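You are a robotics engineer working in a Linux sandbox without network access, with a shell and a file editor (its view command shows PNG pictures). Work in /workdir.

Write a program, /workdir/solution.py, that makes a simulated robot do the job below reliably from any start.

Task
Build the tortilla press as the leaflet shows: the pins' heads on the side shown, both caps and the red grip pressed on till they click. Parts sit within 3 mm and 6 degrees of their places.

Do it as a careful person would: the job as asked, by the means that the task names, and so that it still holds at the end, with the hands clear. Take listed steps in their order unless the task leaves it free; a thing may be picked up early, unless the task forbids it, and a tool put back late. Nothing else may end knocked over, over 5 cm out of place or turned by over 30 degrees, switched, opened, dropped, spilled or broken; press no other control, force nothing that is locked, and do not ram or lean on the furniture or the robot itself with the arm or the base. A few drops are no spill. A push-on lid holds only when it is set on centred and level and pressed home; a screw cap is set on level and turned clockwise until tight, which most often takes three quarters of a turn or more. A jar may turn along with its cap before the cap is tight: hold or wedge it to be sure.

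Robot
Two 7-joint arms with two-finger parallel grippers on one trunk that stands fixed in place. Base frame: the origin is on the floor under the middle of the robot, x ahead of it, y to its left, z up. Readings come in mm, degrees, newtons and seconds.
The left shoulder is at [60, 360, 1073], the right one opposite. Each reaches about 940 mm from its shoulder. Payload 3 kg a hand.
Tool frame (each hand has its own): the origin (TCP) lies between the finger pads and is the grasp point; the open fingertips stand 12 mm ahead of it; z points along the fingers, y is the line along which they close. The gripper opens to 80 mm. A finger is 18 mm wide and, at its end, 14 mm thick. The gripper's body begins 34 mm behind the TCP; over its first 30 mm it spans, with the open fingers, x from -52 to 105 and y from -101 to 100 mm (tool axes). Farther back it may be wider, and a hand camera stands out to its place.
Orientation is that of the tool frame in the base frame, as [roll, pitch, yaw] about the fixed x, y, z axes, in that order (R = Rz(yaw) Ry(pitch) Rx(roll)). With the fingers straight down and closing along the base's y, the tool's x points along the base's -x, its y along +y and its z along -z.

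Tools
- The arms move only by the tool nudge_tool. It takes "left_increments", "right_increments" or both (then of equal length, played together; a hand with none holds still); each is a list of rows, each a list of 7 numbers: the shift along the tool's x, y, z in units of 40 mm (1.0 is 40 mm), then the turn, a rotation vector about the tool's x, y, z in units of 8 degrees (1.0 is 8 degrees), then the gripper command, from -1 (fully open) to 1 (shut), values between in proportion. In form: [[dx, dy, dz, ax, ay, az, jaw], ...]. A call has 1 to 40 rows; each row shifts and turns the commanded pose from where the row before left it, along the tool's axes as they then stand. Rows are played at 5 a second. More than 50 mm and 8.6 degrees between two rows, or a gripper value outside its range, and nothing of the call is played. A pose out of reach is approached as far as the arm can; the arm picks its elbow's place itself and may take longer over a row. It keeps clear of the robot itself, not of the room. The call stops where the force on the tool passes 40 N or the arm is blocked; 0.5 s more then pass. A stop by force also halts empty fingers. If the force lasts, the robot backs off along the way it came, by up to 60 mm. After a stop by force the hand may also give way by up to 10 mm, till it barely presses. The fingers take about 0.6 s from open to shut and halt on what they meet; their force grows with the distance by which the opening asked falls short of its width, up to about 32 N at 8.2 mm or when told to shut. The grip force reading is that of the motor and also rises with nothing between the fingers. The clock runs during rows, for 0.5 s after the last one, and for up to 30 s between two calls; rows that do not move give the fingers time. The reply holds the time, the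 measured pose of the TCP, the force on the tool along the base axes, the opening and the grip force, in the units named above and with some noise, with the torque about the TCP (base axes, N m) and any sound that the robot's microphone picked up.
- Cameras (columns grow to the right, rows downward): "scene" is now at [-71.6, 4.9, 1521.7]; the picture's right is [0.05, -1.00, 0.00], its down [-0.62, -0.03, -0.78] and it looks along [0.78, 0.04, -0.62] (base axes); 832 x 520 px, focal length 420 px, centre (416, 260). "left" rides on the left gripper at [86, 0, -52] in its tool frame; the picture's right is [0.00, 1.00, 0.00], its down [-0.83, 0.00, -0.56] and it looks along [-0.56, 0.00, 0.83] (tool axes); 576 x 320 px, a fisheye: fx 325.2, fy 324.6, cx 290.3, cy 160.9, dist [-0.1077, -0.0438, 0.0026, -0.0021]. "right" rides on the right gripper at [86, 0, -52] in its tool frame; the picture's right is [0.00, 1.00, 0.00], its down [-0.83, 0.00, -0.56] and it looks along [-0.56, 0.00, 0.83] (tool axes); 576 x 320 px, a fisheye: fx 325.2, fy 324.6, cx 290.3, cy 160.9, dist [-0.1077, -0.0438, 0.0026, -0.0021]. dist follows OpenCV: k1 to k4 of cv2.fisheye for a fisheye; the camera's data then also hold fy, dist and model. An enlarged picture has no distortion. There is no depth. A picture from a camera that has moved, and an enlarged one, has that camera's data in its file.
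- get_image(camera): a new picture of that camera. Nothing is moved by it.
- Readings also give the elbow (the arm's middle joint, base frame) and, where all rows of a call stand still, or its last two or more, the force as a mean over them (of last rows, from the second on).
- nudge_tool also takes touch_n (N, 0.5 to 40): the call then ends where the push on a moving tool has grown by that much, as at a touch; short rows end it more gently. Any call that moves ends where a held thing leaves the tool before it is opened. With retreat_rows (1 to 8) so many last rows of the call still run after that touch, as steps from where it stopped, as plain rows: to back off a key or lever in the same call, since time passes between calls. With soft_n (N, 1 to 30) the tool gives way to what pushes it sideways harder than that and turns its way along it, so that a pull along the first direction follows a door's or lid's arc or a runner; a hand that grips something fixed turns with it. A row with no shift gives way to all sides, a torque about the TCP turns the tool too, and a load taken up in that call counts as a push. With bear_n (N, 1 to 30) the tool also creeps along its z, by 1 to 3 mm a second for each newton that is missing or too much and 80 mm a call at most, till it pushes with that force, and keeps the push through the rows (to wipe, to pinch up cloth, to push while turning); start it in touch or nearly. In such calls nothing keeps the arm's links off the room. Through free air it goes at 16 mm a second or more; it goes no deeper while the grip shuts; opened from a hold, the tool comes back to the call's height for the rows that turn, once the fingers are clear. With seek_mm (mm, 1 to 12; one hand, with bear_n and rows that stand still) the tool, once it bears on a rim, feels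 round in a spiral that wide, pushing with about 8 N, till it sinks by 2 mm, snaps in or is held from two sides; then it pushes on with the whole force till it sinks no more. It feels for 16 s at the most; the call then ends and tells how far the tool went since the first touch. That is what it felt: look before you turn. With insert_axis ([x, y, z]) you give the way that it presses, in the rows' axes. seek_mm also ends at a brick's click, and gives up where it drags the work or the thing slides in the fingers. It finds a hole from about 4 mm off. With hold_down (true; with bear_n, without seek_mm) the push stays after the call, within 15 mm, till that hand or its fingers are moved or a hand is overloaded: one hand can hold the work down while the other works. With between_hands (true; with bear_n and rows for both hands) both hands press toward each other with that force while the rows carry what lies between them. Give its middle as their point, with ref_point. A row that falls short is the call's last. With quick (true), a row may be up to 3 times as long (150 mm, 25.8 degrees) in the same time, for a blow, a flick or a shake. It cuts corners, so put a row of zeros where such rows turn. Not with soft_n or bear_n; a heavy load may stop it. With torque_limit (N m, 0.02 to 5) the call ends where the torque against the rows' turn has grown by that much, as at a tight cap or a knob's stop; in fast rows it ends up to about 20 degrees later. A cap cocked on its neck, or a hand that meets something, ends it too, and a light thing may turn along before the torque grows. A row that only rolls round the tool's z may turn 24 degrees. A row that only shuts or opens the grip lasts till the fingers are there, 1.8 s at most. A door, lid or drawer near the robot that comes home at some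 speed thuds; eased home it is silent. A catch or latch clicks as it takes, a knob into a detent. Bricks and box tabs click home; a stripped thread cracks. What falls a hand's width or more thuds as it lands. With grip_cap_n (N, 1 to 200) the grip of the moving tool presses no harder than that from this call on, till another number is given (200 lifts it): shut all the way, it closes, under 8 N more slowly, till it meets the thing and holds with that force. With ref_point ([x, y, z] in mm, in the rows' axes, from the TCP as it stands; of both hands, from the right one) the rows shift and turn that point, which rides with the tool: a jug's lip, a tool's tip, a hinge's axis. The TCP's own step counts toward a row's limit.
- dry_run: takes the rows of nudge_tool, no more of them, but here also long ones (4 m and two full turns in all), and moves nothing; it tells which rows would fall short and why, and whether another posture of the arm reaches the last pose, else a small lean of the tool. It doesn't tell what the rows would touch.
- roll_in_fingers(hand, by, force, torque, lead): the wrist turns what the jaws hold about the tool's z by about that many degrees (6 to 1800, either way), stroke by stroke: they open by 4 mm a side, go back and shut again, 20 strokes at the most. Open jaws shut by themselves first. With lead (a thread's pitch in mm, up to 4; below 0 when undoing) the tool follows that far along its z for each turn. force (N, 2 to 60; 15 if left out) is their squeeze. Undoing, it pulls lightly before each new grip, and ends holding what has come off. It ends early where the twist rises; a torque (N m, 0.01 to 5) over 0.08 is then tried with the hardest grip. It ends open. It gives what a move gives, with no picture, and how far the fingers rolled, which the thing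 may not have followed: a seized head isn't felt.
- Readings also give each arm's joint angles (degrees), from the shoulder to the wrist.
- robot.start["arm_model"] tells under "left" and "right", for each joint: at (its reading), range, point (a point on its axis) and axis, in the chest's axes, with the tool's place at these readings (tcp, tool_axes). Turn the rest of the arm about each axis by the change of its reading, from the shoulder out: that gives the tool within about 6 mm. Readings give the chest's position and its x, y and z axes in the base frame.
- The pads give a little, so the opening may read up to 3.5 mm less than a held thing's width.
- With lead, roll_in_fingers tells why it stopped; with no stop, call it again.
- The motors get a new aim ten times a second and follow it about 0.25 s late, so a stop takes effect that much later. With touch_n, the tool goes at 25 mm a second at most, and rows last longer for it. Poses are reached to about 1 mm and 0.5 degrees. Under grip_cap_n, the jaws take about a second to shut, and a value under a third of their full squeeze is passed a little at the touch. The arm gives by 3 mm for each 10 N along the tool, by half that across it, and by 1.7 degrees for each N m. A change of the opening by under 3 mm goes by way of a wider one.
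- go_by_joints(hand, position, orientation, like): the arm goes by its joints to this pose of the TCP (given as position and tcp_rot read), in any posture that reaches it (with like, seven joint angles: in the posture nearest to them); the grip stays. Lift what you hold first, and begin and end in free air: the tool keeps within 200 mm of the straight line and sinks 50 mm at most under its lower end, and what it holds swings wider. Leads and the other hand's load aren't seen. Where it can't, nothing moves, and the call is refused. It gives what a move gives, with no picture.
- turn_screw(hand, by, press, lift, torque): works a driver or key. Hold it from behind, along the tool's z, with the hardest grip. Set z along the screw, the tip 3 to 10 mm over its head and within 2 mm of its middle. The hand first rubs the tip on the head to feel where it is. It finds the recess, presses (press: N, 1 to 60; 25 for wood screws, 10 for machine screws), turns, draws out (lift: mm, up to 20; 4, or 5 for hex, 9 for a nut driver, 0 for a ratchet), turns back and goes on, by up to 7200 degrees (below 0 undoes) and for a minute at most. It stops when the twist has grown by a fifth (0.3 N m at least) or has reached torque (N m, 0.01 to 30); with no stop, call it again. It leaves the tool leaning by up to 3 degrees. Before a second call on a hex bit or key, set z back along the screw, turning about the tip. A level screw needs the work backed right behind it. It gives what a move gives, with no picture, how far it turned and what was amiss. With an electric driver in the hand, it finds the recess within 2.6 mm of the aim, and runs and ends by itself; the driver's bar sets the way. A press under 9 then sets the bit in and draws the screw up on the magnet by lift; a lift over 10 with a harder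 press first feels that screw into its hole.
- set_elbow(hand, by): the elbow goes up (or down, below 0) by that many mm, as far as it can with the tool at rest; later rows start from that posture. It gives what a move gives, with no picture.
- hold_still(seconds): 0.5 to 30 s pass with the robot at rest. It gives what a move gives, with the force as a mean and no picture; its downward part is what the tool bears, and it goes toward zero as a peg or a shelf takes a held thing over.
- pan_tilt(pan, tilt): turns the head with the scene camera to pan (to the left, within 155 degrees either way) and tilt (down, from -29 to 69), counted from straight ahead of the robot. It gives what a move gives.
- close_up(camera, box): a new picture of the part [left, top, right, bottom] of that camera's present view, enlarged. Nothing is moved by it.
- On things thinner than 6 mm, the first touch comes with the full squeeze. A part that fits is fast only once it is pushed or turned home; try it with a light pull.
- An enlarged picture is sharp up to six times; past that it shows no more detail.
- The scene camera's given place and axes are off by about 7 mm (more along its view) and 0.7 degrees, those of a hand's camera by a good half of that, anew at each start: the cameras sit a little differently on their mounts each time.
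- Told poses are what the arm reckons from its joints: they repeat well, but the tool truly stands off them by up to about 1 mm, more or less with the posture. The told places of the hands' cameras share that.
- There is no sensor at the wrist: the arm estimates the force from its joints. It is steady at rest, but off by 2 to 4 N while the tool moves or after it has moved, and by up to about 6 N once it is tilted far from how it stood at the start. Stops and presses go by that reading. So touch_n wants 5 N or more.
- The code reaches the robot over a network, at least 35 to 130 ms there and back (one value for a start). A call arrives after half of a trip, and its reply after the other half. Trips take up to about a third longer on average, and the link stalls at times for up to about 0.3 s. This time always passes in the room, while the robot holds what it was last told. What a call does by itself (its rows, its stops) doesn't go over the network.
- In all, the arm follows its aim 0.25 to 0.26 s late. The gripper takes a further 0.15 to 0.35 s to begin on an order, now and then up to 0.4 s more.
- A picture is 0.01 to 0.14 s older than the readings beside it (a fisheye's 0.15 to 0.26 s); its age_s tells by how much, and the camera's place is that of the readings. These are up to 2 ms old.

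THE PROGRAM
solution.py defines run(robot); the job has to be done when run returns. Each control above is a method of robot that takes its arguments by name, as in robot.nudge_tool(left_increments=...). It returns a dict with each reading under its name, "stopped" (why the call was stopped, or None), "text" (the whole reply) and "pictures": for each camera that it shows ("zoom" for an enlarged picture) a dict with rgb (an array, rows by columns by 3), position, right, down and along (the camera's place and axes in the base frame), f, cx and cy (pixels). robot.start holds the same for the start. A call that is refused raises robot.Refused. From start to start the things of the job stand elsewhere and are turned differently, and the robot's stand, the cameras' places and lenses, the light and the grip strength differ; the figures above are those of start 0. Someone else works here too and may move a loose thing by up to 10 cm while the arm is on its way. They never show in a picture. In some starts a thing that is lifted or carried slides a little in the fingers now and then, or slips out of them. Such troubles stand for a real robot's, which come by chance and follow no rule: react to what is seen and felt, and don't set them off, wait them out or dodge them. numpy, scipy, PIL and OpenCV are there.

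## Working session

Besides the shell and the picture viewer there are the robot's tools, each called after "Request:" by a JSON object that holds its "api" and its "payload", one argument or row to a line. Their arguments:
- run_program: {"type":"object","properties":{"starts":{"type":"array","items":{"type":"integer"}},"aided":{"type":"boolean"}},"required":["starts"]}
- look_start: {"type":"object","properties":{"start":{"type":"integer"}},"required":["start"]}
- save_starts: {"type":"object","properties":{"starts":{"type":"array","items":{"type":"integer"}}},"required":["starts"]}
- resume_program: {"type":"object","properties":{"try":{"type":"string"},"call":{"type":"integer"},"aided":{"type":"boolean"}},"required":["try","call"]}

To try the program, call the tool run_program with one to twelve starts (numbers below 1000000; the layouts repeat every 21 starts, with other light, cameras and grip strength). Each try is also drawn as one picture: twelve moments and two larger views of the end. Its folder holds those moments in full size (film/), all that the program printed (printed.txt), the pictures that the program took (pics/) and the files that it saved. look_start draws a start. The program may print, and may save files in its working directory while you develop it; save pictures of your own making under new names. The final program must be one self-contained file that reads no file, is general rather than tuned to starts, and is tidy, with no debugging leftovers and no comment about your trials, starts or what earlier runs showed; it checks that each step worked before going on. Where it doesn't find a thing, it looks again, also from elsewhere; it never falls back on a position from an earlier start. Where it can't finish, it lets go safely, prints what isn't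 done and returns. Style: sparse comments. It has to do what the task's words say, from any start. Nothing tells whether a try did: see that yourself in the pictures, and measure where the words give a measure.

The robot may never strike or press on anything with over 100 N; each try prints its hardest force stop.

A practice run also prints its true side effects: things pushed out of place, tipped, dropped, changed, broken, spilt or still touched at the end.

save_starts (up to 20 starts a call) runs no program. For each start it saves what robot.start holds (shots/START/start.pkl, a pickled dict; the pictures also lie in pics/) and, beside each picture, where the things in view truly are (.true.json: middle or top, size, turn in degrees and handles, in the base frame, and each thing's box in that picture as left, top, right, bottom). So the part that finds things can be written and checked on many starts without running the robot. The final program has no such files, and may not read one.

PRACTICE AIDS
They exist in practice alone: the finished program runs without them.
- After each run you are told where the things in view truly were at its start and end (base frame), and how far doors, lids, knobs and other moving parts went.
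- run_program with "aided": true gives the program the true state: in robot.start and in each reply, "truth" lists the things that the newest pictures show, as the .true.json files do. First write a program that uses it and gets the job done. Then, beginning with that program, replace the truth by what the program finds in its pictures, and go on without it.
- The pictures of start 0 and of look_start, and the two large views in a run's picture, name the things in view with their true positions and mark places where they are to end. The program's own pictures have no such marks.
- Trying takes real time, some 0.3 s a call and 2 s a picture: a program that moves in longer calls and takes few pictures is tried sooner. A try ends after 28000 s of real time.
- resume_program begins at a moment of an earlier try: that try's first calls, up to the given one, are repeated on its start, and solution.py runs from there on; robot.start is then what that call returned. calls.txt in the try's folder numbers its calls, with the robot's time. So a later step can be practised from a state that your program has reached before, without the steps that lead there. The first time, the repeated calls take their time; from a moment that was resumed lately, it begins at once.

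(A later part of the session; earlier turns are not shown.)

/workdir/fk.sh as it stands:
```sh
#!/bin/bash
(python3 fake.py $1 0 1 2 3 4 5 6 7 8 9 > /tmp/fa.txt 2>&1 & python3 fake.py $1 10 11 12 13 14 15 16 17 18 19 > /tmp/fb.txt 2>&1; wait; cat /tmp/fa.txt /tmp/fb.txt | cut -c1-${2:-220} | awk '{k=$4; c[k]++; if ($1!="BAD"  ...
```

```bash
cd /workdir && cat src/a_shapes.py src/b_vision.py
```

```text
"""Builds the tortilla press. Lengths are in mm, angles in degrees, poses are 4 x 4 matrices."""
import contextlib
import itertools

import cv2
import numpy as np
from numpy.linalg import inv, norm
from scipy.spatial.transform import Rotation

X, Y, Z = np.eye(3)


class Setback(Exception):
    """A step did not work out; it may be tried again."""


# ---------------------------------------------------------------- geometry

def rot(vector):
    return Rotation.from_rotvec(np.array(vector, float), degrees=True).as_matrix()


def turn_of(R):
    return Rotation.from_matrix(R[:3, :3]).as_rotvec(degrees=True)


def frame(p=(0, 0, 0), R=np.eye(3)):
    T = np.eye(4)
    T[:3, :3], T[:3, 3] = R, p
    return T


def level(x, y, z, yaw=0):
    return frame((x, y, z), rot(Z * yaw))


def shifted(T, by):
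    return frame(T[:3, 3] + by, T[:3, :3])


def turned(T, vector, pivot=None):
    pivot = T[:3, 3] if pivot is None else pivot
    R = rot(vector)
    return frame(pivot + R @ (T[:3, 3] - pivot), R @ T[:3, :3])


def apply(T, points):
    return np.asarray(points) @ T[:3, :3].T + T[:3, 3]


def unit(v):
    return v / np.maximum(norm(v, axis=-1, keepdims=True), 1e-9)


def yaw_of(T):
    return np.degrees(np.arctan2(T[1, 0], T[0, 0]))


def wrap(angle, period=360):
    return (angle + period / 2) % period - period / 2


def swing(a, b):
    """The shortest turn that takes direction a to direction b."""
    axis = np.cross(a, b)
    return unit(axis) * np.degrees(np.arctan2(norm(axis), a @ b))


def apart(A, B):
    return norm(A[:3, 3] - B[:3, 3]), norm(turn_of(inv(A) @ B))


def grid(*axes):
    return np.stack(np.meshgrid(*axes, indexing='ij'), -1).reshape(-1, len(axes))


def spread(reach, step):
    n = int(np.ceil(reach / step))
    return np.arange(-n, n + 1) * step


def cube(middle, half):
    return middle + grid(*[[-half, half]] * 3)


def thinned(array, most):
    return array[np.linspace(0, len(array) - 1, min(most, len(array))).astype(int)]


# ---------------------------------------------------------------- shapes of the parts

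def arc(u, v, radius, start, end, n):
    a = np.radians(np.linspace(start, end, n))
    return np.c_[u + radius * np.cos(a), v + radius * np.sin(a)]


def polygon(n, flats, phase):
    return arc(0, 0, flats / 2 / np.cos(np.pi / n), phase, phase + 360, n + 1)[:-1]


def disc(diameter, u=0, v=0):
    return arc(u, v, diameter / 2, 0, 360, 25)[:-1]


def rect(u0, u1, v0, v1):
    return np.array([[u0, v0], [u1, v0], [u1, v1], [u0, v1]], float)


def rounded(u0, u1, v0, v1, r):
    corners = rect(u0 + r, u1 - r, v0 + r, v1 - r)
    return np.vstack([arc(u, v, r, 180 + 90 * i, 270 + 90 * i, 4) for i, (u, v) in enumerate(corners)])


def lift(profile, axis, w):
    return np.insert(profile, axis, w, axis=1)


class Solid:
    """A convex profile drawn out along an axis, with bevelled ends."""

    def __init__(self, profile, axis, lo, hi, colour=None, bevels=(0, 0)):
        mid, half = (profile.max(0) + profile.min(0)) / 2, np.ptp(profile, axis=0) / 2
        layers = [(lo, bevels[0]), (lo + bevels[0], 0), (hi - bevels[1], 0), (hi, bevels[1])]
        rings = np.array([lift(mid + (profile - mid) * (1 - b / half), axis, w) for w, b in dict.fromkeys(layers)])
        ahead = np.roll(rings, -1, 1)
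        sides = unit(np.cross(ahead[:-1] - rings[:-1], rings[1:] - rings[:-1]))
        sides *= np.sign(((rings[:-1] - rings.mean((0, 1))) * sides).sum(-1))[..., None]
        end = lift(0 * profile, axis, 1)[None]
        faces = np.concatenate([-end, sides, end])
        around = np.stack([rings, ahead, faces[:-1], faces[1:]], 2)
        along = np.stack([rings[:-1], rings[1:], sides, np.roll(sides, 1, 1)], 2)
        self.edges = np.concatenate([around, along]).reshape(-1, 4, 3)
        self.normals = np.vstack([sides.reshape(-1, 3), -end[0, 0], end[0, 0]])
        self.offsets = np.r_[(sides * rings[:-1]).sum(-1).ravel(), -lo, hi]
        self.lo, self.hi = rings.min((0, 1)), rings.max((0, 1))
        self.colour = colour

    def distance(self, points):
        outside = norm(np.maximum(np.maximum(self.lo - points, points - self.hi), 0), axis=1)
        near = outside < 25
        outside[near] = np.maximum(np.where(outside[near] > 0, outside[near], -np.inf),
                                   (points[near] @ self.normals.T - self.offsets).max(1))
        return outside

    def blocks(self, points, rays):
        hit = norm(np.cross((self.lo + self.hi) / 2 - points, rays), axis=1) < norm(self.hi - self.lo) / 2
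        rate = rays[hit] @ self.normals.T
        t = (self.offsets - 0.15 - points[hit] @ self.normals.T) / np.where(abs(rate) < 1e-9, 1e-9, rate)
        hit[hit] = np.maximum(np.where(rate < 0, t, 0).max(1), 0) < np.where(rate >= 0, t, 1e9).min(1)
        return hit


def mark(a, b, normal):
    """Lines drawn on a face."""
    a, b, normal = np.broadcast_arrays(np.atleast_2d(a), b, normal)
    return np.stack([a, b, normal, normal], 1).astype(float)


def hole(diameter, u, v, axis, w, side):
    ring = lift(disc(diameter, u, v), axis, w)
    return mark(ring, np.roll(ring, -1, 0), np.eye(3)[axis] * side)


def groove(profile, x):
    ring = lift(profile, 0, x)
    ahead = np.roll(ring, -1, 0)
    return mark(ring, ahead, unit((ring + ahead) * [0, 1, 1]))


class Shape:
    """Solids and marks, with points on their edges and inside them for matching pictures."""

    def __init__(self, solids, marks=(), step=2.0, height=0.0, period=None, outline=True):
        self.solids, self.height, self.period = solids, height, period
        features = [s.edges for s in solids if outline] + list(marks)
        edges = np.concatenate(features)
        counts = np.maximum(1, np.round(norm(edges[:, 1] - edges[:, 0], axis=1) / step)).astype(int)
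        a, b, self.face1, self.face2 = np.repeat(edges, counts, 0).transpose(1, 0, 2)
        self.points = a + (b - a) * np.concatenate([(np.arange(n) + 0.5) / n for n in counts])[:, None]
        self.tangents = unit(b - a)
        self.feature = np.repeat(np.repeat(np.arange(len(features)), list(map(len, features))), counts)
        self.drawn = self.feature >= len(features) - len(marks)
        self.sharp = (self.face1 * self.face2).sum(1) < 0.87
        self.lo, self.hi = np.min([s.lo for s in solids], 0), np.max([s.hi for s in solids], 0)
        self.centre, self.radius = (self.lo + self.hi) / 2, norm(self.hi - self.lo) / 2
        self.corners = grid(*zip(self.lo, self.hi))
        self.skin = thinned(self.points[~self.drawn], 400)
        self.inner = {}
        for colour in sorted({s.colour for s in solids} - {None}):
            own = [s for s in solids if s.colour == colour]
            cloud = np.vstack([s.lo + (s.hi - s.lo) * grid(*[np.linspace(0.1, 0.9, 5)] * 3) for s in own])
            self.inner[colour] = thinned(cloud[np.min([s.distance(cloud) for s in own], 0) < -0.5], 97)

    def distance(self, points):
        return np.min([s.distance(points) for s in self.solids], 0)


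def base_shape():
    solids = [Solid(rounded(-126, 126, -85, 85, 2.3), 2, 2.4, 32.5, 'brown', (1.8, 1.8)),
              Solid(rect(118, 122, 30, 93.9), 1, -17, 17, 'brown')]
    marks = []
    for (x, top, z), y in itertools.product([(-109.2, 78.7, 62.6), (105.2, 110, 94)], (-25.05, 25.05)):
        profile = np.vstack([[[x - 17, 30], [x + 17, 30]], arc(x + 7, top - 10, 10, 0, 90, 7),
                             arc(x - 7, top - 10, 10, 90, 180, 7)])
        solids.append(Solid(profile, 1, y - 8.05, y + 8.05, 'brown', (1, 1)))
        for side in (-1, 1):
            marks.append(hole(11.2, x, z, 1, y + 8.05 * side, side))
    return Shape(solids, marks)


def plate_shape():
    arm = np.vstack([[[35.2, 20], [35.2, 41.9]], arc(-92.65, 30.95, 10.95, 90, 270, 13)])
    return Shape([Solid(rounded(-72.8, 103.6, -85, 85, 6), 2, 0, 20, 'brown', (1.4, 1.4)),
                  Solid(arm, 1, -16, 16, 'beech', (0.5, 0.5)),
                  Solid(disc(16, -53.3), 2, 40, 50, None, (0, 0.5))]
                 + [Solid(disc(8, 71.7, y), 2, 19, 32.1, 'beech', (0, 0.5)) for y in (-15, 15)],
                 [hole(11.1, -91.3, 30.3, 1, 16 * side, side) for side in (-1, 1)])


def block_shape():
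    return Shape([Solid(rect(-20, 20, -28, 28), 2, -15, 15, 'teal', (1, 1))],
                 [hole(10.9, 0, y, 2, 15 * side, side) for y in (-15, 15) for side in (-1, 1)], 1.2, 15)


def lever_shape():
    bar = np.vstack([[[-99, 11], [-99, -11]], arc(116, 0, 11, -90, 90, 13)])
    return Shape([Solid(bar, 1, -16, 16, 'beech', (0.95, 0.95)), Solid(disc(9.8), 0, -127, -98, None, (0.9, 0))],
                 [hole(11.1, 116, 0, 1, 16 * side, side) for side in (-1, 1)], 2, 11)


def socket_shape(profile, length, colour, bore, band):
    return Shape([Solid(profile, 0, -length / 2, length / 2, colour, (0.8, 0.8))],
                 [hole(bore + 1.6, 0, 0, 0, length / 2, 1), groove(profile, band)],
                 1, profile[:, 1].max(), 360 / len(profile))


def pin_solids(y=0, z=0):
    return [Solid(polygon(6, 19, 0) + [y, z], 0, -48.5, -30.4, 'steel', (1, 1)),
            Solid(disc(8, y, z), 0, -31.5, 47.8, 'steel', (0, 1.1))]


def rest_solids():
    return [Solid(rect(x0, x1, -60, 60), 2, z0, z1, 'beech')
            for x0, x1, z0, z1 in [(-49.5, 24, 0, 4.5), (-15.8, -7.8, 4, 16.7), (16.2, 24, 4, 16.7)]]


def leaflet_shape():
    def on_face(y, z):
        return [z * 148 / 265 - 0.1, y, z]
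    face = unit(np.array([-265, 0, 148.0]))
    lines = [mark(on_face(-201, z), on_face(202, z), face) for z in (8, 85, 162, 238)]
    lines += [mark(on_face(y, 85), on_face(y, 238), face) for y in (-201, -100, 0.5, 101, 202)]
    return Shape([Solid(np.array([[0, 0], [193, 0], [148, 265.0]]), 1, -210, 210)], lines, 5)


def finger_shape(width):
    """Both fingers in the tool frame; the marks are the sharp edges of their pads."""
    solids, marks = [], []
    for side in (-1, 1):
        def at(x, y, z):
            return [x, side * (width / 2 + y), z]
        tip, shank = rect(0, 14.6, -6.3, 10.5), np.array([[8.3, -6.3], [16, -6.3], [27, -21], [27, -34], [14, -34]])
        solids += [Solid((p + [width / 2, 0]) * [side, 1], 0, -x, x) for p, x in ((tip, 9), (shank, 10))]
        marks += [mark(a, b, X) for a, b in [
            (at(8.8, 9.3, -5.3), at(8.8, 9.3, 6)), (at(8.8, 2, 8.9), at(8.8, 12, 8.9)),
            (at(8.8, 2, -6.3), at(8.8, 8, -6.3)), (at(-8.7, 1, -6.3), at(-8.7, 7.3, -6.3)),
            (at(7.8, 8.3, -6.3), at(-7.7, 8.3, -6.3))]]
    return Shape(solids, marks, 0.5, outline=False)


SHAPES = {
    'base': base_shape(), 'plate': plate_shape(), 'block': block_shape(), 'lever': lever_shape(),
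    'grip': socket_shape(polygon(8, 28, 22.5), 85, 'red', 10.9, 12.5),
    'cap': socket_shape(polygon(6, 19, 0), 20, 'brass', 8.8, -4),
    'pin': Shape(pin_solids(), (), 1, 9.5, 60), 'leaflet': leaflet_shape(), 'rest': Shape(rest_solids()),
    'full rest': Shape(rest_solids() + pin_solids(-28, 14.7) + pin_solids(28, 14.7)),
}


class Thing:
    """A part or a piece of the room. It lies loose, or goes along with its carrier: a hand or the base."""

    def __init__(self, kind):
        self.kind, self.shape = kind, SHAPES[kind]
        self.carrier = self.local = None

    @property
    def pose(self):
        return self.local if self.carrier is None else self.carrier.pose @ self.local

    @pose.setter
    def pose(self, T):
        self.local = T if self.carrier is None else inv(self.carrier.pose) @ T

    def attach(self, carrier):
        T = self.pose
        self.carrier = carrier
        self.pose = T


# ---------------------------------------------------------------- pictures

# Mean and spread of log(red / green) and log(green / blue), against the grey of the room.
COLOURS = {'brown': (0.37, 0.25, 0.10, 0.13), 'beech': (0.19, 0.32, 0.08, 0.11), 'teal': (-0.60, -0.02, 0.25, 0.12),
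           'red': (0.88, 0.12, 0.25, 0.15), 'brass': (0.20, 0.80, 0.12, 0.28), 'steel': (0.01, 0.0, 0.08, 0.10)}


def logs(rgb):
    return np.log(rgb.astype(np.float32) + 8)


def chroma(rgb):
    return -np.diff(logs(rgb), axis=-1)


def grey_of(rgb):
    tones = chroma(rgb[::3, ::3])[(rgb[::3, ::3].min(-1) > 50) & (rgb[::3, ::3].max(-1) < 245)]
    grey = np.median(tones, 0)
    for reach in (0.2, 0.1, 0.06):
        grey = np.median(tones[norm(tones - grey, axis=1) < reach], 0)
    return grey


def likeness(tones, colour):
    model = np.array(COLOURS[colour], np.float32)
    return np.exp(-0.5 * (((tones - model[:2]) / model[2:]) ** 2).sum(-1))


def edge_maps(rgb):
    """Edge strength from 0 to 1 for each of eight directions of the normal."""
    image = cv2.GaussianBlur(np.log(rgb.astype(np.float32) + 25), (0, 0), 0.7)
    gx, gy = (cv2.Sobel(image, cv2.CV_32F, *d, scale=1 / 8) for d in ((1, 0), (0, 1)))
    xx, xy, yy = (gx * gx).sum(-1), (gx * gy).sum(-1), (gy * gy).sum(-1)
    maps = []
    for a in np.arange(8) * np.pi / 8:
        across = np.cos(a) ** 2 * xx + np.sin(2 * a) * xy + np.sin(a) ** 2 * yy
        strength = np.maximum(across - 4 * (xx + yy - across), 0)
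        maps.append((strength / (strength + 0.045 ** 2)).astype(np.float32))
    return maps


class Shot:
    """A picture without distortion, and the pose of its camera."""

    def __init__(self, rgb, f, centre, pose, grey, screen=()):
        self.rgb, self.f, self.centre, self.pose, self.grey = rgb, f, np.array(centre), pose, grey
        self.screen = list(screen)
        self.size = np.array(rgb.shape[1::-1])
        self.smooth = cv2.GaussianBlur(rgb.astype(np.float32) / 100, (0, 0), 0.9)

    def project(self, points):
        q = (points - self.pose[:3, 3]) @ self.pose[:3, :3]
        return self.centre + self.f * q[..., :2] / np.maximum(q[..., 2:], 5)

    def inside(self, pixels, border=4):
        return ((pixels > border) & (pixels < self.size - 1 - border)).all(-1)

    def scale(self, points):
        return self.f / max(np.median((points - self.pose[:3, 3]) @ self.pose[:3, 2]), 20)

    def sample(self, image, pixels):
        return cv2.remap(image, pixels.astype(np.float32), None, cv2.INTER_LINEAR, borderMode=cv2.BORDER_REPLICATE)

    def from_above(self, image, xs, ys, z):
        return self.sample(image, self.project(grid(xs, ys, [z])).reshape(len(xs), len(ys), 2))

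    def hidden(self, points, cover):
        rays, hit = unit(self.pose[:3, 3] - points), np.zeros(len(points), bool)
        for shape, T in cover:
            near = ~hit & (norm(np.cross(apply(T, shape.centre) - points, rays), axis=1) < shape.radius)
            if near.any():
                p, r = apply(inv(T), points[near]), rays[near] @ T[:3, :3]
                hit[near] = np.any([s.blocks(p, r) for s in shape.solids], 0)
        return hit

    def edges(self, shape, T, cover=(), most=900):
        """The edge points of a shape that this picture should show, their normals in it, and their weights."""
        rays = unit(apply(inv(T), self.pose[:3, 3]) - shape.points)
        a, b = (shape.face1 * rays).sum(1), (shape.face2 * rays).sum(1)
        outline = (a > 0) != (b > 0)
        shown = outline | ((shape.sharp | shape.drawn) & (np.minimum(a, b) > 0.12))
        index = np.flatnonzero(shown & self.inside(self.project(apply(T, shape.points))))
        sizes = np.bincount(shape.feature[index])
        # Small features get more than their share of the points: they tell one end from the other.
        share = 1.3 * most / np.sqrt(sizes[shape.feature[index]]) / max(np.sqrt(sizes).sum(), 1)
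        index = index[np.diff(np.cumsum(np.minimum(share, 1)).astype(int), prepend=0) > 0]
        if len(shape.skin):
            index = index[~self.hidden(apply(T, shape.points[index]), [(shape, T), *self.screen, *cover])]
        points = apply(T, shape.points[index])
        along = unit(self.project(points + 0.01 * shape.tangents[index] @ T[:3, :3].T) - self.project(points))
        return shape.points[index], along[:, ::-1] * [1, -1], np.where(outline | shape.drawn, 1, 0.4)[index]

    def steps(self, pixels, normals, reach):
        """Offsets and heights of the five strongest changes along each normal."""
        k = np.arange(-reach - 2, reach + 3)
        line = pixels[:, None] + k[:, None] * normals[:, None]
        sideways = (normals[:, ::-1] * [1, -1])[:, None]
        profile = np.mean([self.sample(self.smooth, line + o * sideways) for o in (-2, -1, 0, 1, 2)], 0)
        change = norm(profile[:, 2:] - profile[:, :-2], axis=-1)
        a, b, c = change[:, :-2], change[:, 1:-1], change[:, 2:]
        heights = np.where((b > a) & (b >= c), b, 0)
        offsets = k[2:-2] + 0.5 * (a - c) / np.minimum(a - 2 * b + c, -1e-6)
        best = np.argsort(-heights, 1)[:, :5]
        return np.take_along_axis(offsets, best, 1), np.take_along_axis(heights, best, 1)


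class Matcher:
    """Scores many poses of a shape against the edges and colours in a part of a picture."""

    def __init__(self, shot, shape, around, reach, step):
        self.shot, self.shape = shot, shape
        pixels = shot.project(cube(around, reach + shape.radius))
        self.origin = np.clip(pixels.min(0), 0, shot.size - 16).astype(int)
        end = np.clip(pixels.max(0), self.origin + 16, shot.size).astype(int)
        crop = shot.rgb[self.origin[1]:end[1], self.origin[0]:end[0]]
        zoom = min(1, 2.2 / (step * shot.scale(around[None])))
        self.size = np.maximum(np.round((end - self.origin) * zoom), 8).astype(int)
        self.zoom = self.size / (end - self.origin)
        small = cv2.resize(crop, tuple(map(int, self.size)), interpolation=cv2.INTER_AREA)
        maps = [(m + cv2.dilate(m, np.ones((3, 3)))) / 2 for m in edge_maps(small)]
        maps += [likeness(chroma(small) - shot.grey, colour) for colour in shape.inner]
        self.maps = np.pad(maps, ((0, 0), (1, 1), (1, 1)), constant_values=0.25)

    def lookup(self, layers, points, shifts):
        R, shot = self.shot.pose[:3, :3], self.shot
        q = ((points - shot.pose[:3, 3]) @ R).astype(np.float32) + (shifts @ R).astype(np.float32)[:, None]
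        scale = shot.f / np.maximum(q[..., 2], 5)
        u, v = (np.clip((q[..., i] * scale + shot.centre[i] - self.origin[i] + 0.5) * self.zoom[i] + 1,
                        0, self.size[i] + 1).astype(int) for i in (0, 1))
        return self.maps[layers, v, u]

    def scores(self, T, shifts, cover=()):
        shot, shape = self.shot, self.shape
        points, normals, weights = shot.edges(shape, T, cover, 160)
        if len(points) < 12:
            return np.zeros(len(shifts))
        layers = np.round(np.arctan2(normals[:, 1], normals[:, 0]) * 8 / np.pi).astype(int) % 8
        score = self.lookup(layers, apply(T, points), shifts) @ weights / weights.sum()
        tints = []
        for layer, (colour, cloud) in enumerate(shape.inner.items(), 8):
            rays = unit(apply(inv(T), shot.pose[:3, 3]) - cloud)
            covered = np.any([s.blocks(cloud, rays) & (s.colour != colour) for s in shape.solids], 0)
            cloud = apply(T, cloud[~covered])
            cloud = cloud[~shot.hidden(cloud, shot.screen + list(cover)) & shot.inside(shot.project(cloud))]
            if len(cloud) > 5:
                tints.append(self.lookup(layer, thinned(cloud, 30), shifts).mean(1))
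        return score * (0.4 + 0.6 * np.minimum(np.mean(tints, 0) / 0.6, 1)) if tints else score


def search(shot, shape, guesses, shifts, step, cover=lambda T: (), keep=3):
    """The best few distinct poses among the guesses, each tried at all shifts."""
    matcher = Matcher(shot, shape, apply(guesses[0], shape.centre), abs(shifts).max(), step)
    found = []
    for T in guesses:
        scores = matcher.scores(T, shifts, cover(T))
        found.append((scores.max(), shifted(T, shifts[scores.argmax()])))
    best = []
    for score, T in sorted(found, key=lambda f: -f[0]):
        if len(best) < keep and all(np.max(np.divide(apart(T, B), (4 * step, 20))) > 1 for _, B in best):
            best.append((score, T))
    return best


def fit(shots, shape, T, sigmas, reach, axes=np.eye(3), prior=None, pivot=None, cover=lambda T: ()):
    """Pulls a pose onto the edges in the pictures; gives it with the share of its edges that are found.

    sigmas tell how far it may shift along and turn about the axes from the prior pose.
    """
    prior = T if prior is None else prior
    pivot = prior[:3, 3] if pivot is None else pivot
    both = np.kron(np.eye(2), axes)
    stiffness = both @ np.diag(np.array(sigmas, float) ** -2) @ both.T
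    scales = [shot.scale(apply(T, shape.corners)) for shot in shots]
    support = 0
    for width in np.geomspace(max(reach, 0.8 / max(scales)), 0.8 / max(scales), 6):
        seen = []
        for shot, scale in zip(shots, scales):
            points, normals, weights = shot.edges(shape, T, cover(T))
            if len(points) >= 12:
                pixels, blur = shot.project(apply(T, points)), max(0.8, width * scale)
                steps = shot.steps(pixels, normals, int(np.clip(2.5 * blur, 3, 60)))
                seen.append((shot, points, normals, weights, pixels, blur, max(1.3, 0.3 * scale), *steps))
        if not seen:
            return T, 0
        for _ in range(3):
            carried = T @ inv(prior)
            hub = apply(carried, pivot)
            H, g, hits, total = stiffness.copy(), -stiffness @ np.r_[hub - pivot, turn_of(carried)], 0, 0
            for shot, points, normals, weights, pixels, blur, tolerance, offsets, heights in seen:
                world, R = apply(T, points), shot.pose[:3, :3]
                now = shot.project(world)
                errors = offsets - ((now - pixels) * normals).sum(1)[:, None]
                merits = np.clip(heights / 0.2, 0, 1) * (heights > 0.03) * np.exp(-0.5 * (errors / blur) ** 2)
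                error, merit = errors[np.arange(len(now)), merits.argmax(1)], merits.max(1)
                slope = np.c_[normals * shot.f, -((now - shot.centre) * normals).sum(1)] @ R.T
                slope /= ((world - shot.pose[:3, 3]) @ R[:, 2])[:, None]
                J = np.c_[slope, np.radians(np.cross(world - hub, slope))]
                w = 0.3 * merit * weights / blur ** 2
                H, g = H + J.T @ (J * w[:, None]), g + J.T @ (w * error)
                hits += weights @ (np.clip(heights / 0.1, 0, 1) * (heights > 0.03) * (abs(errors) < tolerance)).max(1)
                total += weights.sum()
            move = np.linalg.solve(H, g)
            T, support = shifted(turned(T, move[3:], hub), move[:3]), hits / total
    return T, support
```

```bash
cd /workdir && time ./fk.sh -b
```

```text
0 ok ['grip'] rows 2117 calls 193 cpu 13 front 502.0 gap/spare/j4 [22. 21. 50.] swings 3
1 ok ['grip'] rows 1914 calls 183 cpu 17 front 498.0 gap/spare/j4 [69. 12. 47.] swings 0
2 ok ['grip'] rows 1969 calls 179 cpu 31 front 502.0 gap/spare/j4 [15. 20. 43.] swings 2
3 ok ['grip'] rows 1892 calls 169 cpu 18 front 504.0 gap/spare/j4 [20.  6. 39.] swings 2
4 ok ['grip'] rows 1806 calls 169 cpu 10 front 548.0 gap/spare/j4 [27.  9. 45.] swings 6
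5 ok ['grip'] rows 1671 calls 156 cpu 7 front 500.0 gap/spare/j4 [16. 34. 54.] swings 4
6 ok ['grip'] rows 2138 calls 191 cpu 14 front 496.0 gap/spare/j4 [68. 10. 50.] swings 4
7 ok ['grip'] rows 1867 calls 168 cpu 9 front 502.0 gap/spare/j4 [17. 22. 48.] swings 3
8 ok ['grip'] rows 2043 calls 187 cpu 15 front 550.0 gap/spare/j4 [42. 17. 41.] swings 3
9 ok ['grip'] rows 2060 calls 180 cpu 13 front 508.0 gap/spare/j4 [29. 17. 53.] swings 4
10 ok ['grip'] rows 1779 calls 169 cpu 13 front 504.0 gap/spare/j4 [20. 12. 57.] swings 1
11 ok ['grip'] rows 2208 calls 197 cpu 34 front 506.0 gap/spare/j4 [14.  6. 49.] swings 5
12 ok ['grip'] rows 1989 calls 198 cpu 64 front 500.0 gap/spare/j4 [14. 26. 40.] swings 12
13 ok ['grip'] rows 1966 calls 181 cpu 12 front 602.0 gap/spare/j4 [47.  9. 43.] swings 4
14 ok ['grip'] rows 1964 calls 168 cpu 10 front 508.0 gap/spare/j4 [36. 21. 46.] swings 1
15 ok ['grip'] rows 1830 calls 169 cpu 9 front 502.0 gap/spare/j4 [33. 14. 61.] swings 3
16 ok ['grip'] rows 1809 calls 171 cpu 13 front 508.0 gap/spare/j4 [74. 22. 50.] swings 1
17 ok ['grip'] rows 1836 calls 176 cpu 18 front 496.0 gap/spare/j4 [16. 20. 41.] swings 13
18 ok ['grip'] rows 1918 calls 172 cpu 13 front 502.0 gap/spare/j4 [32.  8. 35.] swings 4
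19 ok ['grip'] rows 1936 calls 182 cpu 22 front 502.0 gap/spare/j4 [15. 14. 48.] swings 4
real	3m29.629s
user	5m54.079s
sys	0m0.282s
```

```bash
cd /workdir && cat src/c_room.py src/d_arm.py
```

```text
# ---------------------------------------------------------------- the counter and what lies on it

COUNTER_HEIGHT, COUNTER_DEPTH = 915, 480
TINTS = {'base': 'brown', 'plate': 'brown', 'block': 'teal', 'lever': 'beech', 'grip': 'red', 'rest': 'beech',
         'cap': 'brass', 'pin': 'steel'}
PIN_SLOTS = [frame((0, y, 14.7)) for y in (-28, 28)]


def stances(kind):
    """The ways in which a part can lie on a level face; the usual one comes first."""
    usual = frame((0, 0, SHAPES[kind].height))
    return {'pin': [frame((0, 0, 7.4), rot(Y * 4))],
            'cap': [usual, frame((0, 0, 10), rot(Y * 90)), frame((0, 0, 10), rot(Y * -90))],
            'block': [usual, frame((0, 0, 20), rot(Y * 90)), frame((0, 0, 28), rot(X * 90))],
            'lever': [usual, frame((0, 0, 16), rot(X * 90))]}.get(kind, [usual])


def camera_pose(picture):
    axes = Rotation.from_matrix(np.c_[picture['right'], picture['down'], picture['along']]).as_matrix()
    return frame(picture['position'], axes)


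class Room:
    """What is known of the counter and the things on it."""

    def __init__(self):
        kinds = ['leaflet', 'base', 'plate', 'block', 'lever', 'grip', 'rest', 'cap', 'cap', 'pin', 'pin']
        self.things = [Thing(kind) for kind in kinds]
        self.leaflet, self.base, self.plate, self.block, self.lever, self.grip, self.rest = self.things[:7]
        self.top, self.front, self.right = COUNTER_HEIGHT, None, None
        self.misses = []

    def known(self, *but):
        return [t for t in self.things if t.local is not None and t not in but]

    def others(self, thing):
        return [t for t in self.known(thing) if t.carrier is not thing]

    def floor_at(self, x, y):
        """The height of what lies under a point: the counter, the base or the plate on it."""
        slabs = [t for t in (self.base, self.plate) if t.local is not None
                 and t.shape.solids[0].distance(apply(inv(t.pose), [[x, y, t.pose[2, 3] + 10]]))[0] < 0]
        return max([self.top] + [t.pose[2, 3] + t.shape.solids[0].hi[2] for t in slabs])

    def cover(self, thing, riders_only=False):
        """What may hide a thing, for any pose that it is tried in."""
        def shapes(T):
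            return [(t.shape, T @ t.local if t.carrier is thing else t.pose) for t in self.known(thing)
                    if t.carrier is thing or not riders_only]
        return shapes

    def find_counter(self, shot):
        """The front edge is the long line that has the widest blank stretch behind it; it ends at the right corner."""
        xs, ys = np.arange(330, 1000, 2.0), np.arange(550, -800, -2.0)
        strength = cv2.dilate(edge_maps(shot.from_above(shot.rgb, xs, ys, self.top))[4], np.ones((3, 1)))
        rows, columns = np.indices(strength.shape, np.float32)
        sheared = np.array([shot.sample(strength, np.dstack([columns, rows + slope * ys / 2]))
                            for slope in np.linspace(-0.06, 0.06, 31)])
        lines = np.percentile(sheared[..., ys > -300], 25, axis=2)
        marked = np.r_[np.flatnonzero(lines.max(0) > 0.25), len(xs)]
        if len(marked) < 2 or np.diff(marked).max() < 100:
            raise Setback('the edge of the counter is not in view')
        last = marked[np.diff(marked).argmax()]
        near = slice(max(last - 5, 0), last + 1)
        slope, row = np.unravel_index(sheared[:, near][..., ys > -300].mean(2).argmax(), lines[:, near].shape)
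        line = sheared[slope, near][row]
        self.front, self.right = xs[near][row], ys[np.where(ys > -200, 0, line - 0.2).cumsum().argmax()]

    def settle(self, shots, thing, T, reach, slack=1.0):
        """Fits the pose of a thing that lies on something; slack is how well its height is known."""
        tilt = 2.5 if thing.kind == 'pin' else 0.3
        return fit(shots, thing.shape, T, (10, 10, slack, tilt, tilt, 5), reach, cover=self.cover(thing))

    def match(self, shot, thing, guess, reach, turn, slack=1.0):
        """The best pose near a guess, and a merit from 0 to 1."""
        shape = thing.shape
        step = max(min(shape.radius / 9, 4.5) * (1 if reach > 12 else 0.6), 1.5 / shot.scale(guess[None, :3, 3]))
        yaws = spread(turn, min(np.degrees(1.3 * step / shape.radius), 8))
        shifts = grid(spread(reach, step), spread(reach, step), [0])
        found = search(shot, shape, [turned(guess, Z * a) for a in yaws], shifts, step,
                       self.cover(thing, turn > 20))
        best = guess, 0
        for score, T in found:
            if score > 0.8 * found[0][0]:
                T, support = self.settle([shot], thing, T, step, slack)
                best = max(best, (T, np.sqrt(score * support)), key=lambda b: b[1])
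        return best

    def spots(self, shot, thing, z, count=4):
        """Where the picture has the colour of a thing, apart from the things that are accounted for."""
        free = np.ones(shot.rgb.shape[:2], np.float32)
        for other in self.others(thing):
            for solid in other.shape.solids:
                outline = cv2.convexHull(shot.project(apply(other.pose, solid.edges[:, 0])).astype(np.int32))
                if solid.colour in (None, TINTS[thing.kind]) or thing.kind == 'pin':
                    cv2.fillConvexPoly(free, outline, 0)
        xs, ys = self.front + np.arange(0, COUNTER_DEPTH, 2.0), self.right + np.arange(0, 1300, 2.0)
        view = shot.from_above(shot.rgb, xs, ys, z)
        heat = likeness(chroma(view) - shot.grey, TINTS[thing.kind])
        heat *= shot.from_above(cv2.erode(free, np.ones((7, 7)), borderValue=0), xs, ys, z)
        edgy = np.max(edge_maps(view), 0)
        heat *= edgy if thing.kind == 'pin' else np.minimum(cv2.GaussianBlur(edgy, (0, 0), 12) * 25, 1)
        heat = cv2.GaussianBlur(heat, (0, 0), thing.shape.radius / 5, borderType=cv2.BORDER_CONSTANT)
        for _ in range(count):
            i, j = np.unravel_index(heat.argmax(), heat.shape)
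            yield xs[i], ys[j]
            cv2.circle(heat, (int(j), int(i)), int(thing.shape.radius / 2.5 + 4), 0, -1)

    def is_free(self, thing, T):
        if apply(T, thing.shape.centre)[0] > self.front + COUNTER_DEPTH:
            return False
        return all(t.shape.distance(apply(inv(t.pose) @ T, thing.shape.skin)).min() > -7
                   and norm(t.pose[:3, 3] - T[:3, 3]) > 16 for t in self.others(thing))

    def guesses(self, shot, thing):
        """Poses to start from when a thing could be anywhere, each with how far to shift and turn it."""
        if thing.kind == 'leaflet':
            for y in range(0, 800, 160):
                yield level(self.front + 285, y, self.top), 90, 4
            return
        if thing.kind == 'pin' and self.rest.local is not None:
            for slot in PIN_SLOTS:
                yield self.rest.pose @ slot, 6, 4
        for stance in stances(thing.kind):
            height = apply(stance, thing.shape.centre)[2] if thing.shape.radius < 100 else 25
            for x, y in self.spots(shot, thing, self.top + height):
                yield level(x, y, self.top) @ stance, 0.35 * thing.shape.radius + 9, 180
        if thing.kind in ('cap', 'pin', 'block', 'grip'):
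            for slab, stance in itertools.product((self.plate, self.base), stances(thing.kind)):
                if slab.local is not None:
                    z = slab.pose[2, 3] + slab.shape.solids[0].hi[2]
                    for x, y in self.spots(shot, thing, z + stance[2, 3]):
                        if abs(self.floor_at(x, y) - z) < 1:
                            yield level(x, y, z) @ stance, 0.35 * thing.shape.radius + 9, 180

    def find(self, shot, thing, slack, close=False):
        """Looks for a thing all over a picture; from afar, not where a closer look has missed it twice."""
        best, before = (None, 0.45), thing.local
        misses = np.reshape([p for kind, p in self.misses if kind == thing.kind and not close], (-1, 3))
        thing.local = None
        if thing is self.rest and not any(t.kind == 'pin' for t in self.known()):
            thing.shape = SHAPES['full rest']
        for guess, reach, turn in self.guesses(shot, thing):
            T, merit = self.match(shot, thing, guess, reach, turn, slack)
            if merit > best[1] and self.is_free(thing, T) and (norm(misses - T[:3, 3], axis=1) < 10).sum() < 2:
                best = T, merit
            if best[1] > (0.55 if thing.kind == 'pin' else 0.68):
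                break
        thing.shape = SHAPES[thing.kind]
        thing.local = before if best[0] is None and thing in (self.base, self.leaflet) else best[0]
        return best[0] is not None

    def survey(self, shot, slack=0.25):
        """Confirms where the loose things were, and looks all over the counter for those that are not there."""
        loose = [t for t in self.things if t.carrier is None]
        lost = [t for t in loose if t.local is None]
        for thing in [t for t in loose if t not in lost]:
            T, merit = self.match(shot, thing, thing.pose, 8, 3, slack)
            if merit < 0.52 or sum(k == thing.kind and norm(p - T[:3, 3]) < 10 for k, p in self.misses) > 1:
                lost.append(thing)
            elif apart(T, thing.pose)[0] > 8:
                thing.pose = T
        for thing in lost:
            if thing not in (self.base, self.leaflet):
                thing.local = None
        for thing in sorted(lost, key=self.things.index):
            self.find(shot, thing, slack)

    def rest_under(self, pin):
        """The pose of the rest as a pin in one of its slots has it; None if the pin lies elsewhere."""
        poses = (level(*pin.pose[:2, 3], self.top + slot[2, 3], yaw_of(pin.pose)) @ inv(slot) for slot in PIN_SLOTS)
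        return next((T for T in poses if self.rest.local is not None and max(apart(T, self.rest.pose)) < 10), None)

    def on_rest(self):
        return [t for t in self.known() if t.kind == 'pin' and self.rest_under(t) is not None]

    def register(self, shot, seen):
        """The error in the pose of the scene camera, from where its picture puts the base and where that truly is."""
        T, support = fit([shot], self.base.shape, seen, (6, 6, 9, 0.6, 0.6, 0.6), 2, shot.pose[:3, :3],
                         self.base.pose, shot.pose[:3, 3], self.cover(self.base))
        return inv(shot.pose) @ self.base.pose @ inv(T) @ shot.pose


# ---------------------------------------------------------------- the arms and cameras

MOUNT = frame((86.1, 0, -51.6), Rotation.from_matrix([[0, -0.827, -0.5622], [1, 0, 0], [0, -0.5622, 0.827]]).as_matrix())
DOWN = np.diag([1.0, -1, -1])


def hull_points(x0, x1, y0, y1, z0, z1, step, padding):
    points = grid(*[np.linspace(a, b, int(np.ceil((b - a) / step)) + 1) for a, b in ((x0, x1), (y0, y1), (z0, z1))])
    points = points[((points == points.min(0)) | (points == points.max(0))).any(1)]
    return np.c_[points, np.full(len(points), padding)]


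# Boxes round the hand in the tool frame, each with a spacing for points on it and the room that these are to keep.
HAND_BOXES = [(-22, 22, -101, 101, -60, -34, 9, 2), (-32, 32, -101, 101, -100, -60, 16, 4),
              (-52, -30, -17, 17, -90, -34, 9, 2), (74, 111, -14, 14, -85, -48, 9, 4),
              (32, 74, -9, 9, -110, -68, 12, 3), (-50, 50, -50, 50, -280, -100, 30, 8)]
FINGER_BOXES = [(-9, 9, 0, 14, -6, 9, 4, 0.7), (-6, 6, 0, 13, 11, 12, 4, 0.7),
                (-10, 10, 10, 21, -14, -13, 5, 1), (-10, 10, 13, 27, -33, -21, 6, 1)]
PALM, FINGER = (np.vstack([hull_points(*box) for box in boxes]) for boxes in (HAND_BOXES, FINGER_BOXES))
HAND, KNUCKLE = (Shape([Solid(rect(*box[:4]), 2, *box[4:6]) for box in HAND_BOXES[:n]], step=50) for n in (6, 1))


def hand_points(opening):
    finger = FINGER + [0, opening / 2, 0, 0]
    return np.vstack([PALM, finger, finger * [1, -1, 1, 1]])


def pointing(heading, tilt=0, lean=0):
    """Fingers down with the camera toward a heading; tilt lowers the camera, lean turns about the heading."""
    return rot(Z * heading) @ rot(X * lean) @ rot(Y * tilt) @ DOWN


HEAD_POSES = [(7, 36), (0, 40), (13, 33)]
PARKING = {1: frame((400, 480, 1270), pointing(130)), -1: frame((400, -275, 1270), pointing(230))}


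class Arm:
    """One arm: its readings, its kinematics and its camera."""

    def __init__(self, side, start):
        self.side, self.sign = side, 1 if side == 'left' else -1
        model, chest = start['arm_model'][side], frame(start['chest position'], np.array(start['chest axes']).T)
        self.zero, self.limits = np.array(model['at']), np.array(model['range'])
        self.hubs, self.axes = apply(chest, model['point']), unit(np.array(model['axis']) @ chest[:3, :3].T)
        self.tool = chest @ frame(model['tcp'], Rotation.from_matrix(np.array(model['tool_axes']).T).as_matrix())
        self.roll_sense = np.sign(self.axes[6] @ self.tool[:3, 2])
        self.lens = start['pictures'][side]
        self.mount, self.grey = MOUNT, grey_of(self.lens['rgb'])
        self.size = np.array(self.lens['rgb'].shape[1::-1])
        self.asked, self.load, self.width = 80, None, None
        self.read(start)

    def read(self, reply):
        def value(name):
            return np.array(reply[f'{self.side}_{name}'], float)
        self.pose = frame(value('position'), Rotation.from_euler('xyz', value('tcp_rot'), degrees=True).as_matrix())
        self.joints, self.force = value('joint angles'), value('contact_force')
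        self.opening = float(value('gripper_width'))

    def forward(self, joints):
        turns = rot(self.axes * (joints - self.zero)[:, None])
        R, p, axes, hubs = np.eye(3), np.zeros(3), np.zeros((7, 3)), np.zeros((7, 3))
        for i in range(7):
            axes[i], hubs[i] = R @ self.axes[i], R @ self.hubs[i] + p
            R = R @ turns[i]
            p = hubs[i] - R @ self.hubs[i]
        return frame(p, R) @ self.tool, axes, hubs

    def correction(self, joints, goal, swivel=None):
        """The least change of the joints toward a pose, and how far off it is; swivel is for the third joint."""
        T, axes, hubs = self.forward(joints)
        pull, twist = (0, 0) if swivel is None else (50, np.radians(swivel - joints[2]))
        error = np.r_[goal[:3, 3] - T[:3, 3], 200 * np.radians(turn_of(goal @ inv(T))), pull * twist]
        J = np.vstack([np.cross(axes, T[:3, 3] - hubs).T, 200 * axes.T, pull * np.eye(7)[2]])
        step = np.degrees(np.linalg.solve(J.T @ J + 20 * np.eye(7), J.T @ error))
        return step * min(1, 25 / (abs(step).max() + 1e-9)), norm(error)

    def spare(self, joints):
        return np.minimum(joints - self.limits[:, 0], self.limits[:, 1] - joints).min()

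    def posture(self, goal, inward=0):
        """Joint angles for a pose, with the elbow up or swung inward by some degrees; None if it is out of reach."""
        out = goal[:3, 3] - self.hubs[0]
        if norm(out) > 920:
            return None
        joints = np.array([-self.sign * np.degrees(np.arctan2(out[1], out[0])), 25, 0, 80, 0, 90, 0])
        joints[6] = self.roll_sense * turn_of(inv(self.forward(joints)[0]) @ goal)[2]
        for _ in range(16):
            step, error = self.correction(joints, goal, -inward)
            if error < 1:
                joints[6] = wrap(joints[6] - self.limits[6].mean()) + self.limits[6].mean()
                return joints if self.spare(joints) > 9 and joints[3] > 36 else None
            joints = joints + step
            joints[3] = max(joints[3], 30)
        return None

    def track(self, joints, path):
        """The postures that the arm takes along a path."""
        postures = []
        for T in path:
            for _ in range(3):
                joints = joints + self.correction(joints, T)[0]
            postures.append(joints)
        return postures

    def elbow(self, joints):
        return self.forward(joints)[2][3]

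    def links(self, joints):
        """Balls round the elbow and the forearm."""
        _, axes, hubs = self.forward(joints)
        along = hubs[4] + np.outer(np.linspace(0, 1, 6), axes[4] * (axes[4] @ (hubs[3] - hubs[4])))
        return np.c_[np.vstack([along, hubs[3] + 55 * axes[3], hubs[3] - 55 * axes[3]]), np.full(8, 60)]

    def leg(self, start, end, stride, like=None):
        """Poses along a straight line; a long roll goes the way round that the wrist allows in the end posture."""
        tip = swing(start[:3, 2], end[:3, 2])
        roll = turn_of(start[:3, :3].T @ rot(-tip) @ end[:3, :3])[2]
        like = self.posture(end) if like is None and abs(roll) > 20 else like
        if like is not None:
            a = self.posture(start) if apart(start, self.pose)[1] > 5 else None
            wanted = self.roll_sense * (like - (self.joints if a is None else a))[6]
            roll = wanted + wrap(roll - wanted)
        shift = end[:3, 3] - start[:3, 3]
        n = int(max(1, np.ceil(max(norm(shift) / stride, np.hypot(norm(tip), roll) / 7))))
        shares = np.cumsum([0.4] + [1] * n + [0.4]) / (n + 0.8) if n > 2 else np.arange(1, n + 1) / n
        return [frame(start[:3, 3] + s * shift, rot(s * tip) @ start[:3, :3] @ rot(Z * s * roll)) for s in shares]

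    def rows(self, poses):
        steps = [inv(a) @ b for a, b in zip([self.pose] + poses, poses)]
        return [[*map(float, s[:3, 3] / 40), *map(float, turn_of(s) / 8), 1 - self.asked / 40] for s in steps]

    def pixels(self, points):
        """Where points lie in the fisheye picture."""
        lens, q = self.lens, apply(inv(self.pose @ self.mount), points)
        angle = np.minimum(np.arctan2(norm(q[:, :2], axis=1), q[:, 2]), 1.1)
        radius = angle * (1 + sum(k * angle ** (2 * i + 2) for i, k in enumerate(lens['dist'])))
        return unit(q[:, :2]) * radius[:, None] * [lens['f'], lens['fy']] + [lens['cx'], lens['cy']]

    def sees(self, point):
        return np.all(abs(self.pixels([point]) - self.size / 2) < self.size / 2)

    def box(self, points, widest):
        """The part of the picture that holds these points."""
        pixels = self.pixels(points)
        lo, hi = np.clip(pixels.min(0) - 6, 0, self.size), np.clip(pixels.max(0) + 6, 0, self.size)
        half = np.minimum(np.clip((hi - lo).max(), 90, widest), self.size) / 2
        middle = np.clip((lo + hi) / 2, half, self.size - half)
        return [int(v) for v in np.r_[middle - half, middle + half]]


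class Body:
    """The calls to the robot."""

    def __init__(self, robot):
        self.robot = robot
        self.left, self.right = self.arms = [Arm(side, robot.start) for side in ('left', 'right')]
        self.scene, self.scene_error, self.clicks = robot.start['pictures']['scene'], np.eye(4), 0

    def other(self, arm):
        return self.left if arm is self.right else self.right

    def call(self, name, **arguments):
        try:
            reply = getattr(self.robot, name)(**arguments)
        except self.robot.Refused as refusal:
            raise Setback(f'{name} was refused: {refusal}') from None
        if 'left_position' in reply:
            for arm in self.arms:
                arm.read(reply)
        heard = reply['text'].partition('heard:')[2].partition('\n')[0]
        self.clicks += ('snap' in heard or 'click' in heard) - ('pop' in heard)
        return reply

    def play(self, paths, pause=0, **options):
        """Plays a path for each arm given; tells why it was stopped, if it was."""
        length = max(map(len, paths.values())) + pause
        rows = {arm: arm.rows(path + (path[-1:] or [arm.pose]) * (length - len(path))) for arm, path in paths.items()}
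        for first in range(0, length, 40):
            chunk = {f'{arm.side}_increments': rows[arm][first:first + 40] for arm in rows}
            if stopped := self.call('nudge_tool', **chunk, **options)['stopped']:
                return stopped
        return None

    def follow(self, arm, path):
        stopped = self.play({arm: path}, 1)
        distance, angle = apart(arm.pose, path[-1])
        if stopped or distance > 12 or angle > 4:
            raise Setback(f'the {arm.side} hand did not get to its place ({stopped})')

    def go(self, arm, goal, stride=25):
        self.follow(arm, arm.leg(arm.pose, goal, stride))

    def trim(self, arm, goal, within=0.6):
        for _ in range(3):
            if np.all(np.array(apart(arm.pose, goal)) < (within, 0.7 * within)):
                break
            self.go(arm, goal, 10)

    def feel(self, arm, goal, force=8, stride=5):
        """Goes straight toward a pose and stops at a touch; tells whether it touched."""
        return bool(self.play({arm: arm.leg(arm.pose, goal, stride)}, touch_n=force))

    def swing_elbow(self, arm, joints):
        """Takes another posture with the hand in the same pose; tells whether there was a way."""
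        turn = Rotation.from_matrix(arm.pose[:3, :3]).as_euler('xyz', degrees=True)
        with contextlib.suppress(Setback):
            self.call('go_by_joints', hand=arm.side, position=arm.pose[:3, 3].tolist(), orientation=turn.tolist(),
                      like=joints.tolist())
            return True
        return False

    def set_jaws(self, arm, opening):
        arm.asked = float(opening)
        self.play({arm: []}, 3)

    def shut(self, arm, opening=0):
        """Closes the fingers gently, then squeezes."""
        arm.asked = float(opening)
        self.play({arm: []}, 1, grip_cap_n=12)
        self.play({arm: []}, 3, grip_cap_n=200)

    def zoom(self, camera, box):
        return self.call('close_up', camera=camera, box=box)['pictures']['zoom']

    def shoot(self, arm, points, widest=np.inf):
        picture = self.zoom(arm.side, arm.box(points, widest))
        return Shot(picture['rgb'], picture['f'], (picture['cx'] - 0.5, picture['cy'] - 0.5), arm.pose @ arm.mount,
                    arm.grey, [(finger_shape(arm.opening), arm.pose), (KNUCKLE, arm.pose)])

    def shoot_scene(self, points):
        whole, size = self.scene, np.array(self.scene['rgb'].shape[1::-1])
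        q = apply(inv(camera_pose(whole) @ self.scene_error), points)
        pixels = whole['f'] * q[:, :2] / q[:, 2:] + [whole['cx'], whole['cy']]
        half = size * np.clip(((np.ptp(pixels, axis=0) + 8) / size).max(), 1 / 6, 1) / 2
        middle = np.clip((pixels.min(0) + pixels.max(0)) / 2, half, size - half)
        picture = self.zoom('scene', [int(v) for v in np.r_[middle - half, middle + half]])
        hands = [(shape, arm.pose) for arm in self.arms for shape in (HAND, finger_shape(arm.opening))]
        return Shot(picture['rgb'], picture['f'], (picture['cx'] - 0.5, picture['cy'] - 0.5),
                    camera_pose(picture) @ self.scene_error, grey_of(whole['rgb']), hands)

    def calibrate(self, arm):
        """Finds how the camera sits on the hand from where it sees the finger pads."""
        best = 0
        for opening in (80, 68, 56):
            if opening != arm.asked:
                self.set_jaws(arm, opening)
            fingers = finger_shape(arm.opening)
            shot = self.shoot(arm, apply(arm.pose, grid([-14, 14], [-1, 1], [-6, 12]) * [1, arm.opening / 2 + 22, 1]))
            shot.pose, shot.screen = MOUNT, []
            (_, T), = search(shot, fingers, [np.eye(4)], grid(*[spread(11, 1)] * 3), 1)
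            T, support = fit([shot], fingers, T, (4, 4, 4, 0.4, 0.3, 0.4), 1, prior=np.eye(4))
            if support > best:
                best, arm.mount = support, inv(T) @ MOUNT
            if best > 0.75:
                break

    def panorama(self, ahead):
        """The scene picture with enlarged tiles set in along the counter."""
        self.scene = whole = self.call('get_image', camera='scene')['pictures']['scene']
        height, width = whole['rgb'].shape[:2]
        rgb = cv2.resize(whole['rgb'], None, fx=3, fy=3, interpolation=cv2.INTER_CUBIC).astype(np.float32)
        f, centre, pose = 3 * whole['f'], 3 * np.array([whole['cx'], whole['cy']]) - 0.5, camera_pose(whole)
        for left, y in ((24, 650), (264, 100), (504, -400)):
            q = apply(inv(pose), [ahead, y, COUNTER_HEIGHT + 20])
            top = int(np.clip(whole['cy'] + whole['f'] * q[1] / q[2] - 85, 0, height - 170))
            tile = self.zoom('scene', [left, top, left + 272, top + 170])
            scale = f / tile['f']
            warp = np.c_[scale * np.eye(2), centre - scale * (np.array([tile['cx'], tile['cy']]) - 0.5)]
            fade = np.pad(np.ones(np.array(tile['rgb'].shape[:2]) - 40, np.float32), 20, 'linear_ramp')
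            fade, tile = (cv2.warpAffine(image, warp, (3 * width, 3 * height)) for image in (fade, tile['rgb']))
            gain = np.median((rgb[fade > 0.99][::9] + 1) / (tile[fade > 0.99][::9] + 1.0), 0)
            rgb += fade[..., None] * (tile * gain.astype(np.float32) - rgb)
        return Shot(np.clip(rgb, 0, 255).astype(np.uint8), f, centre, pose @ self.scene_error, grey_of(whole['rgb']))
```

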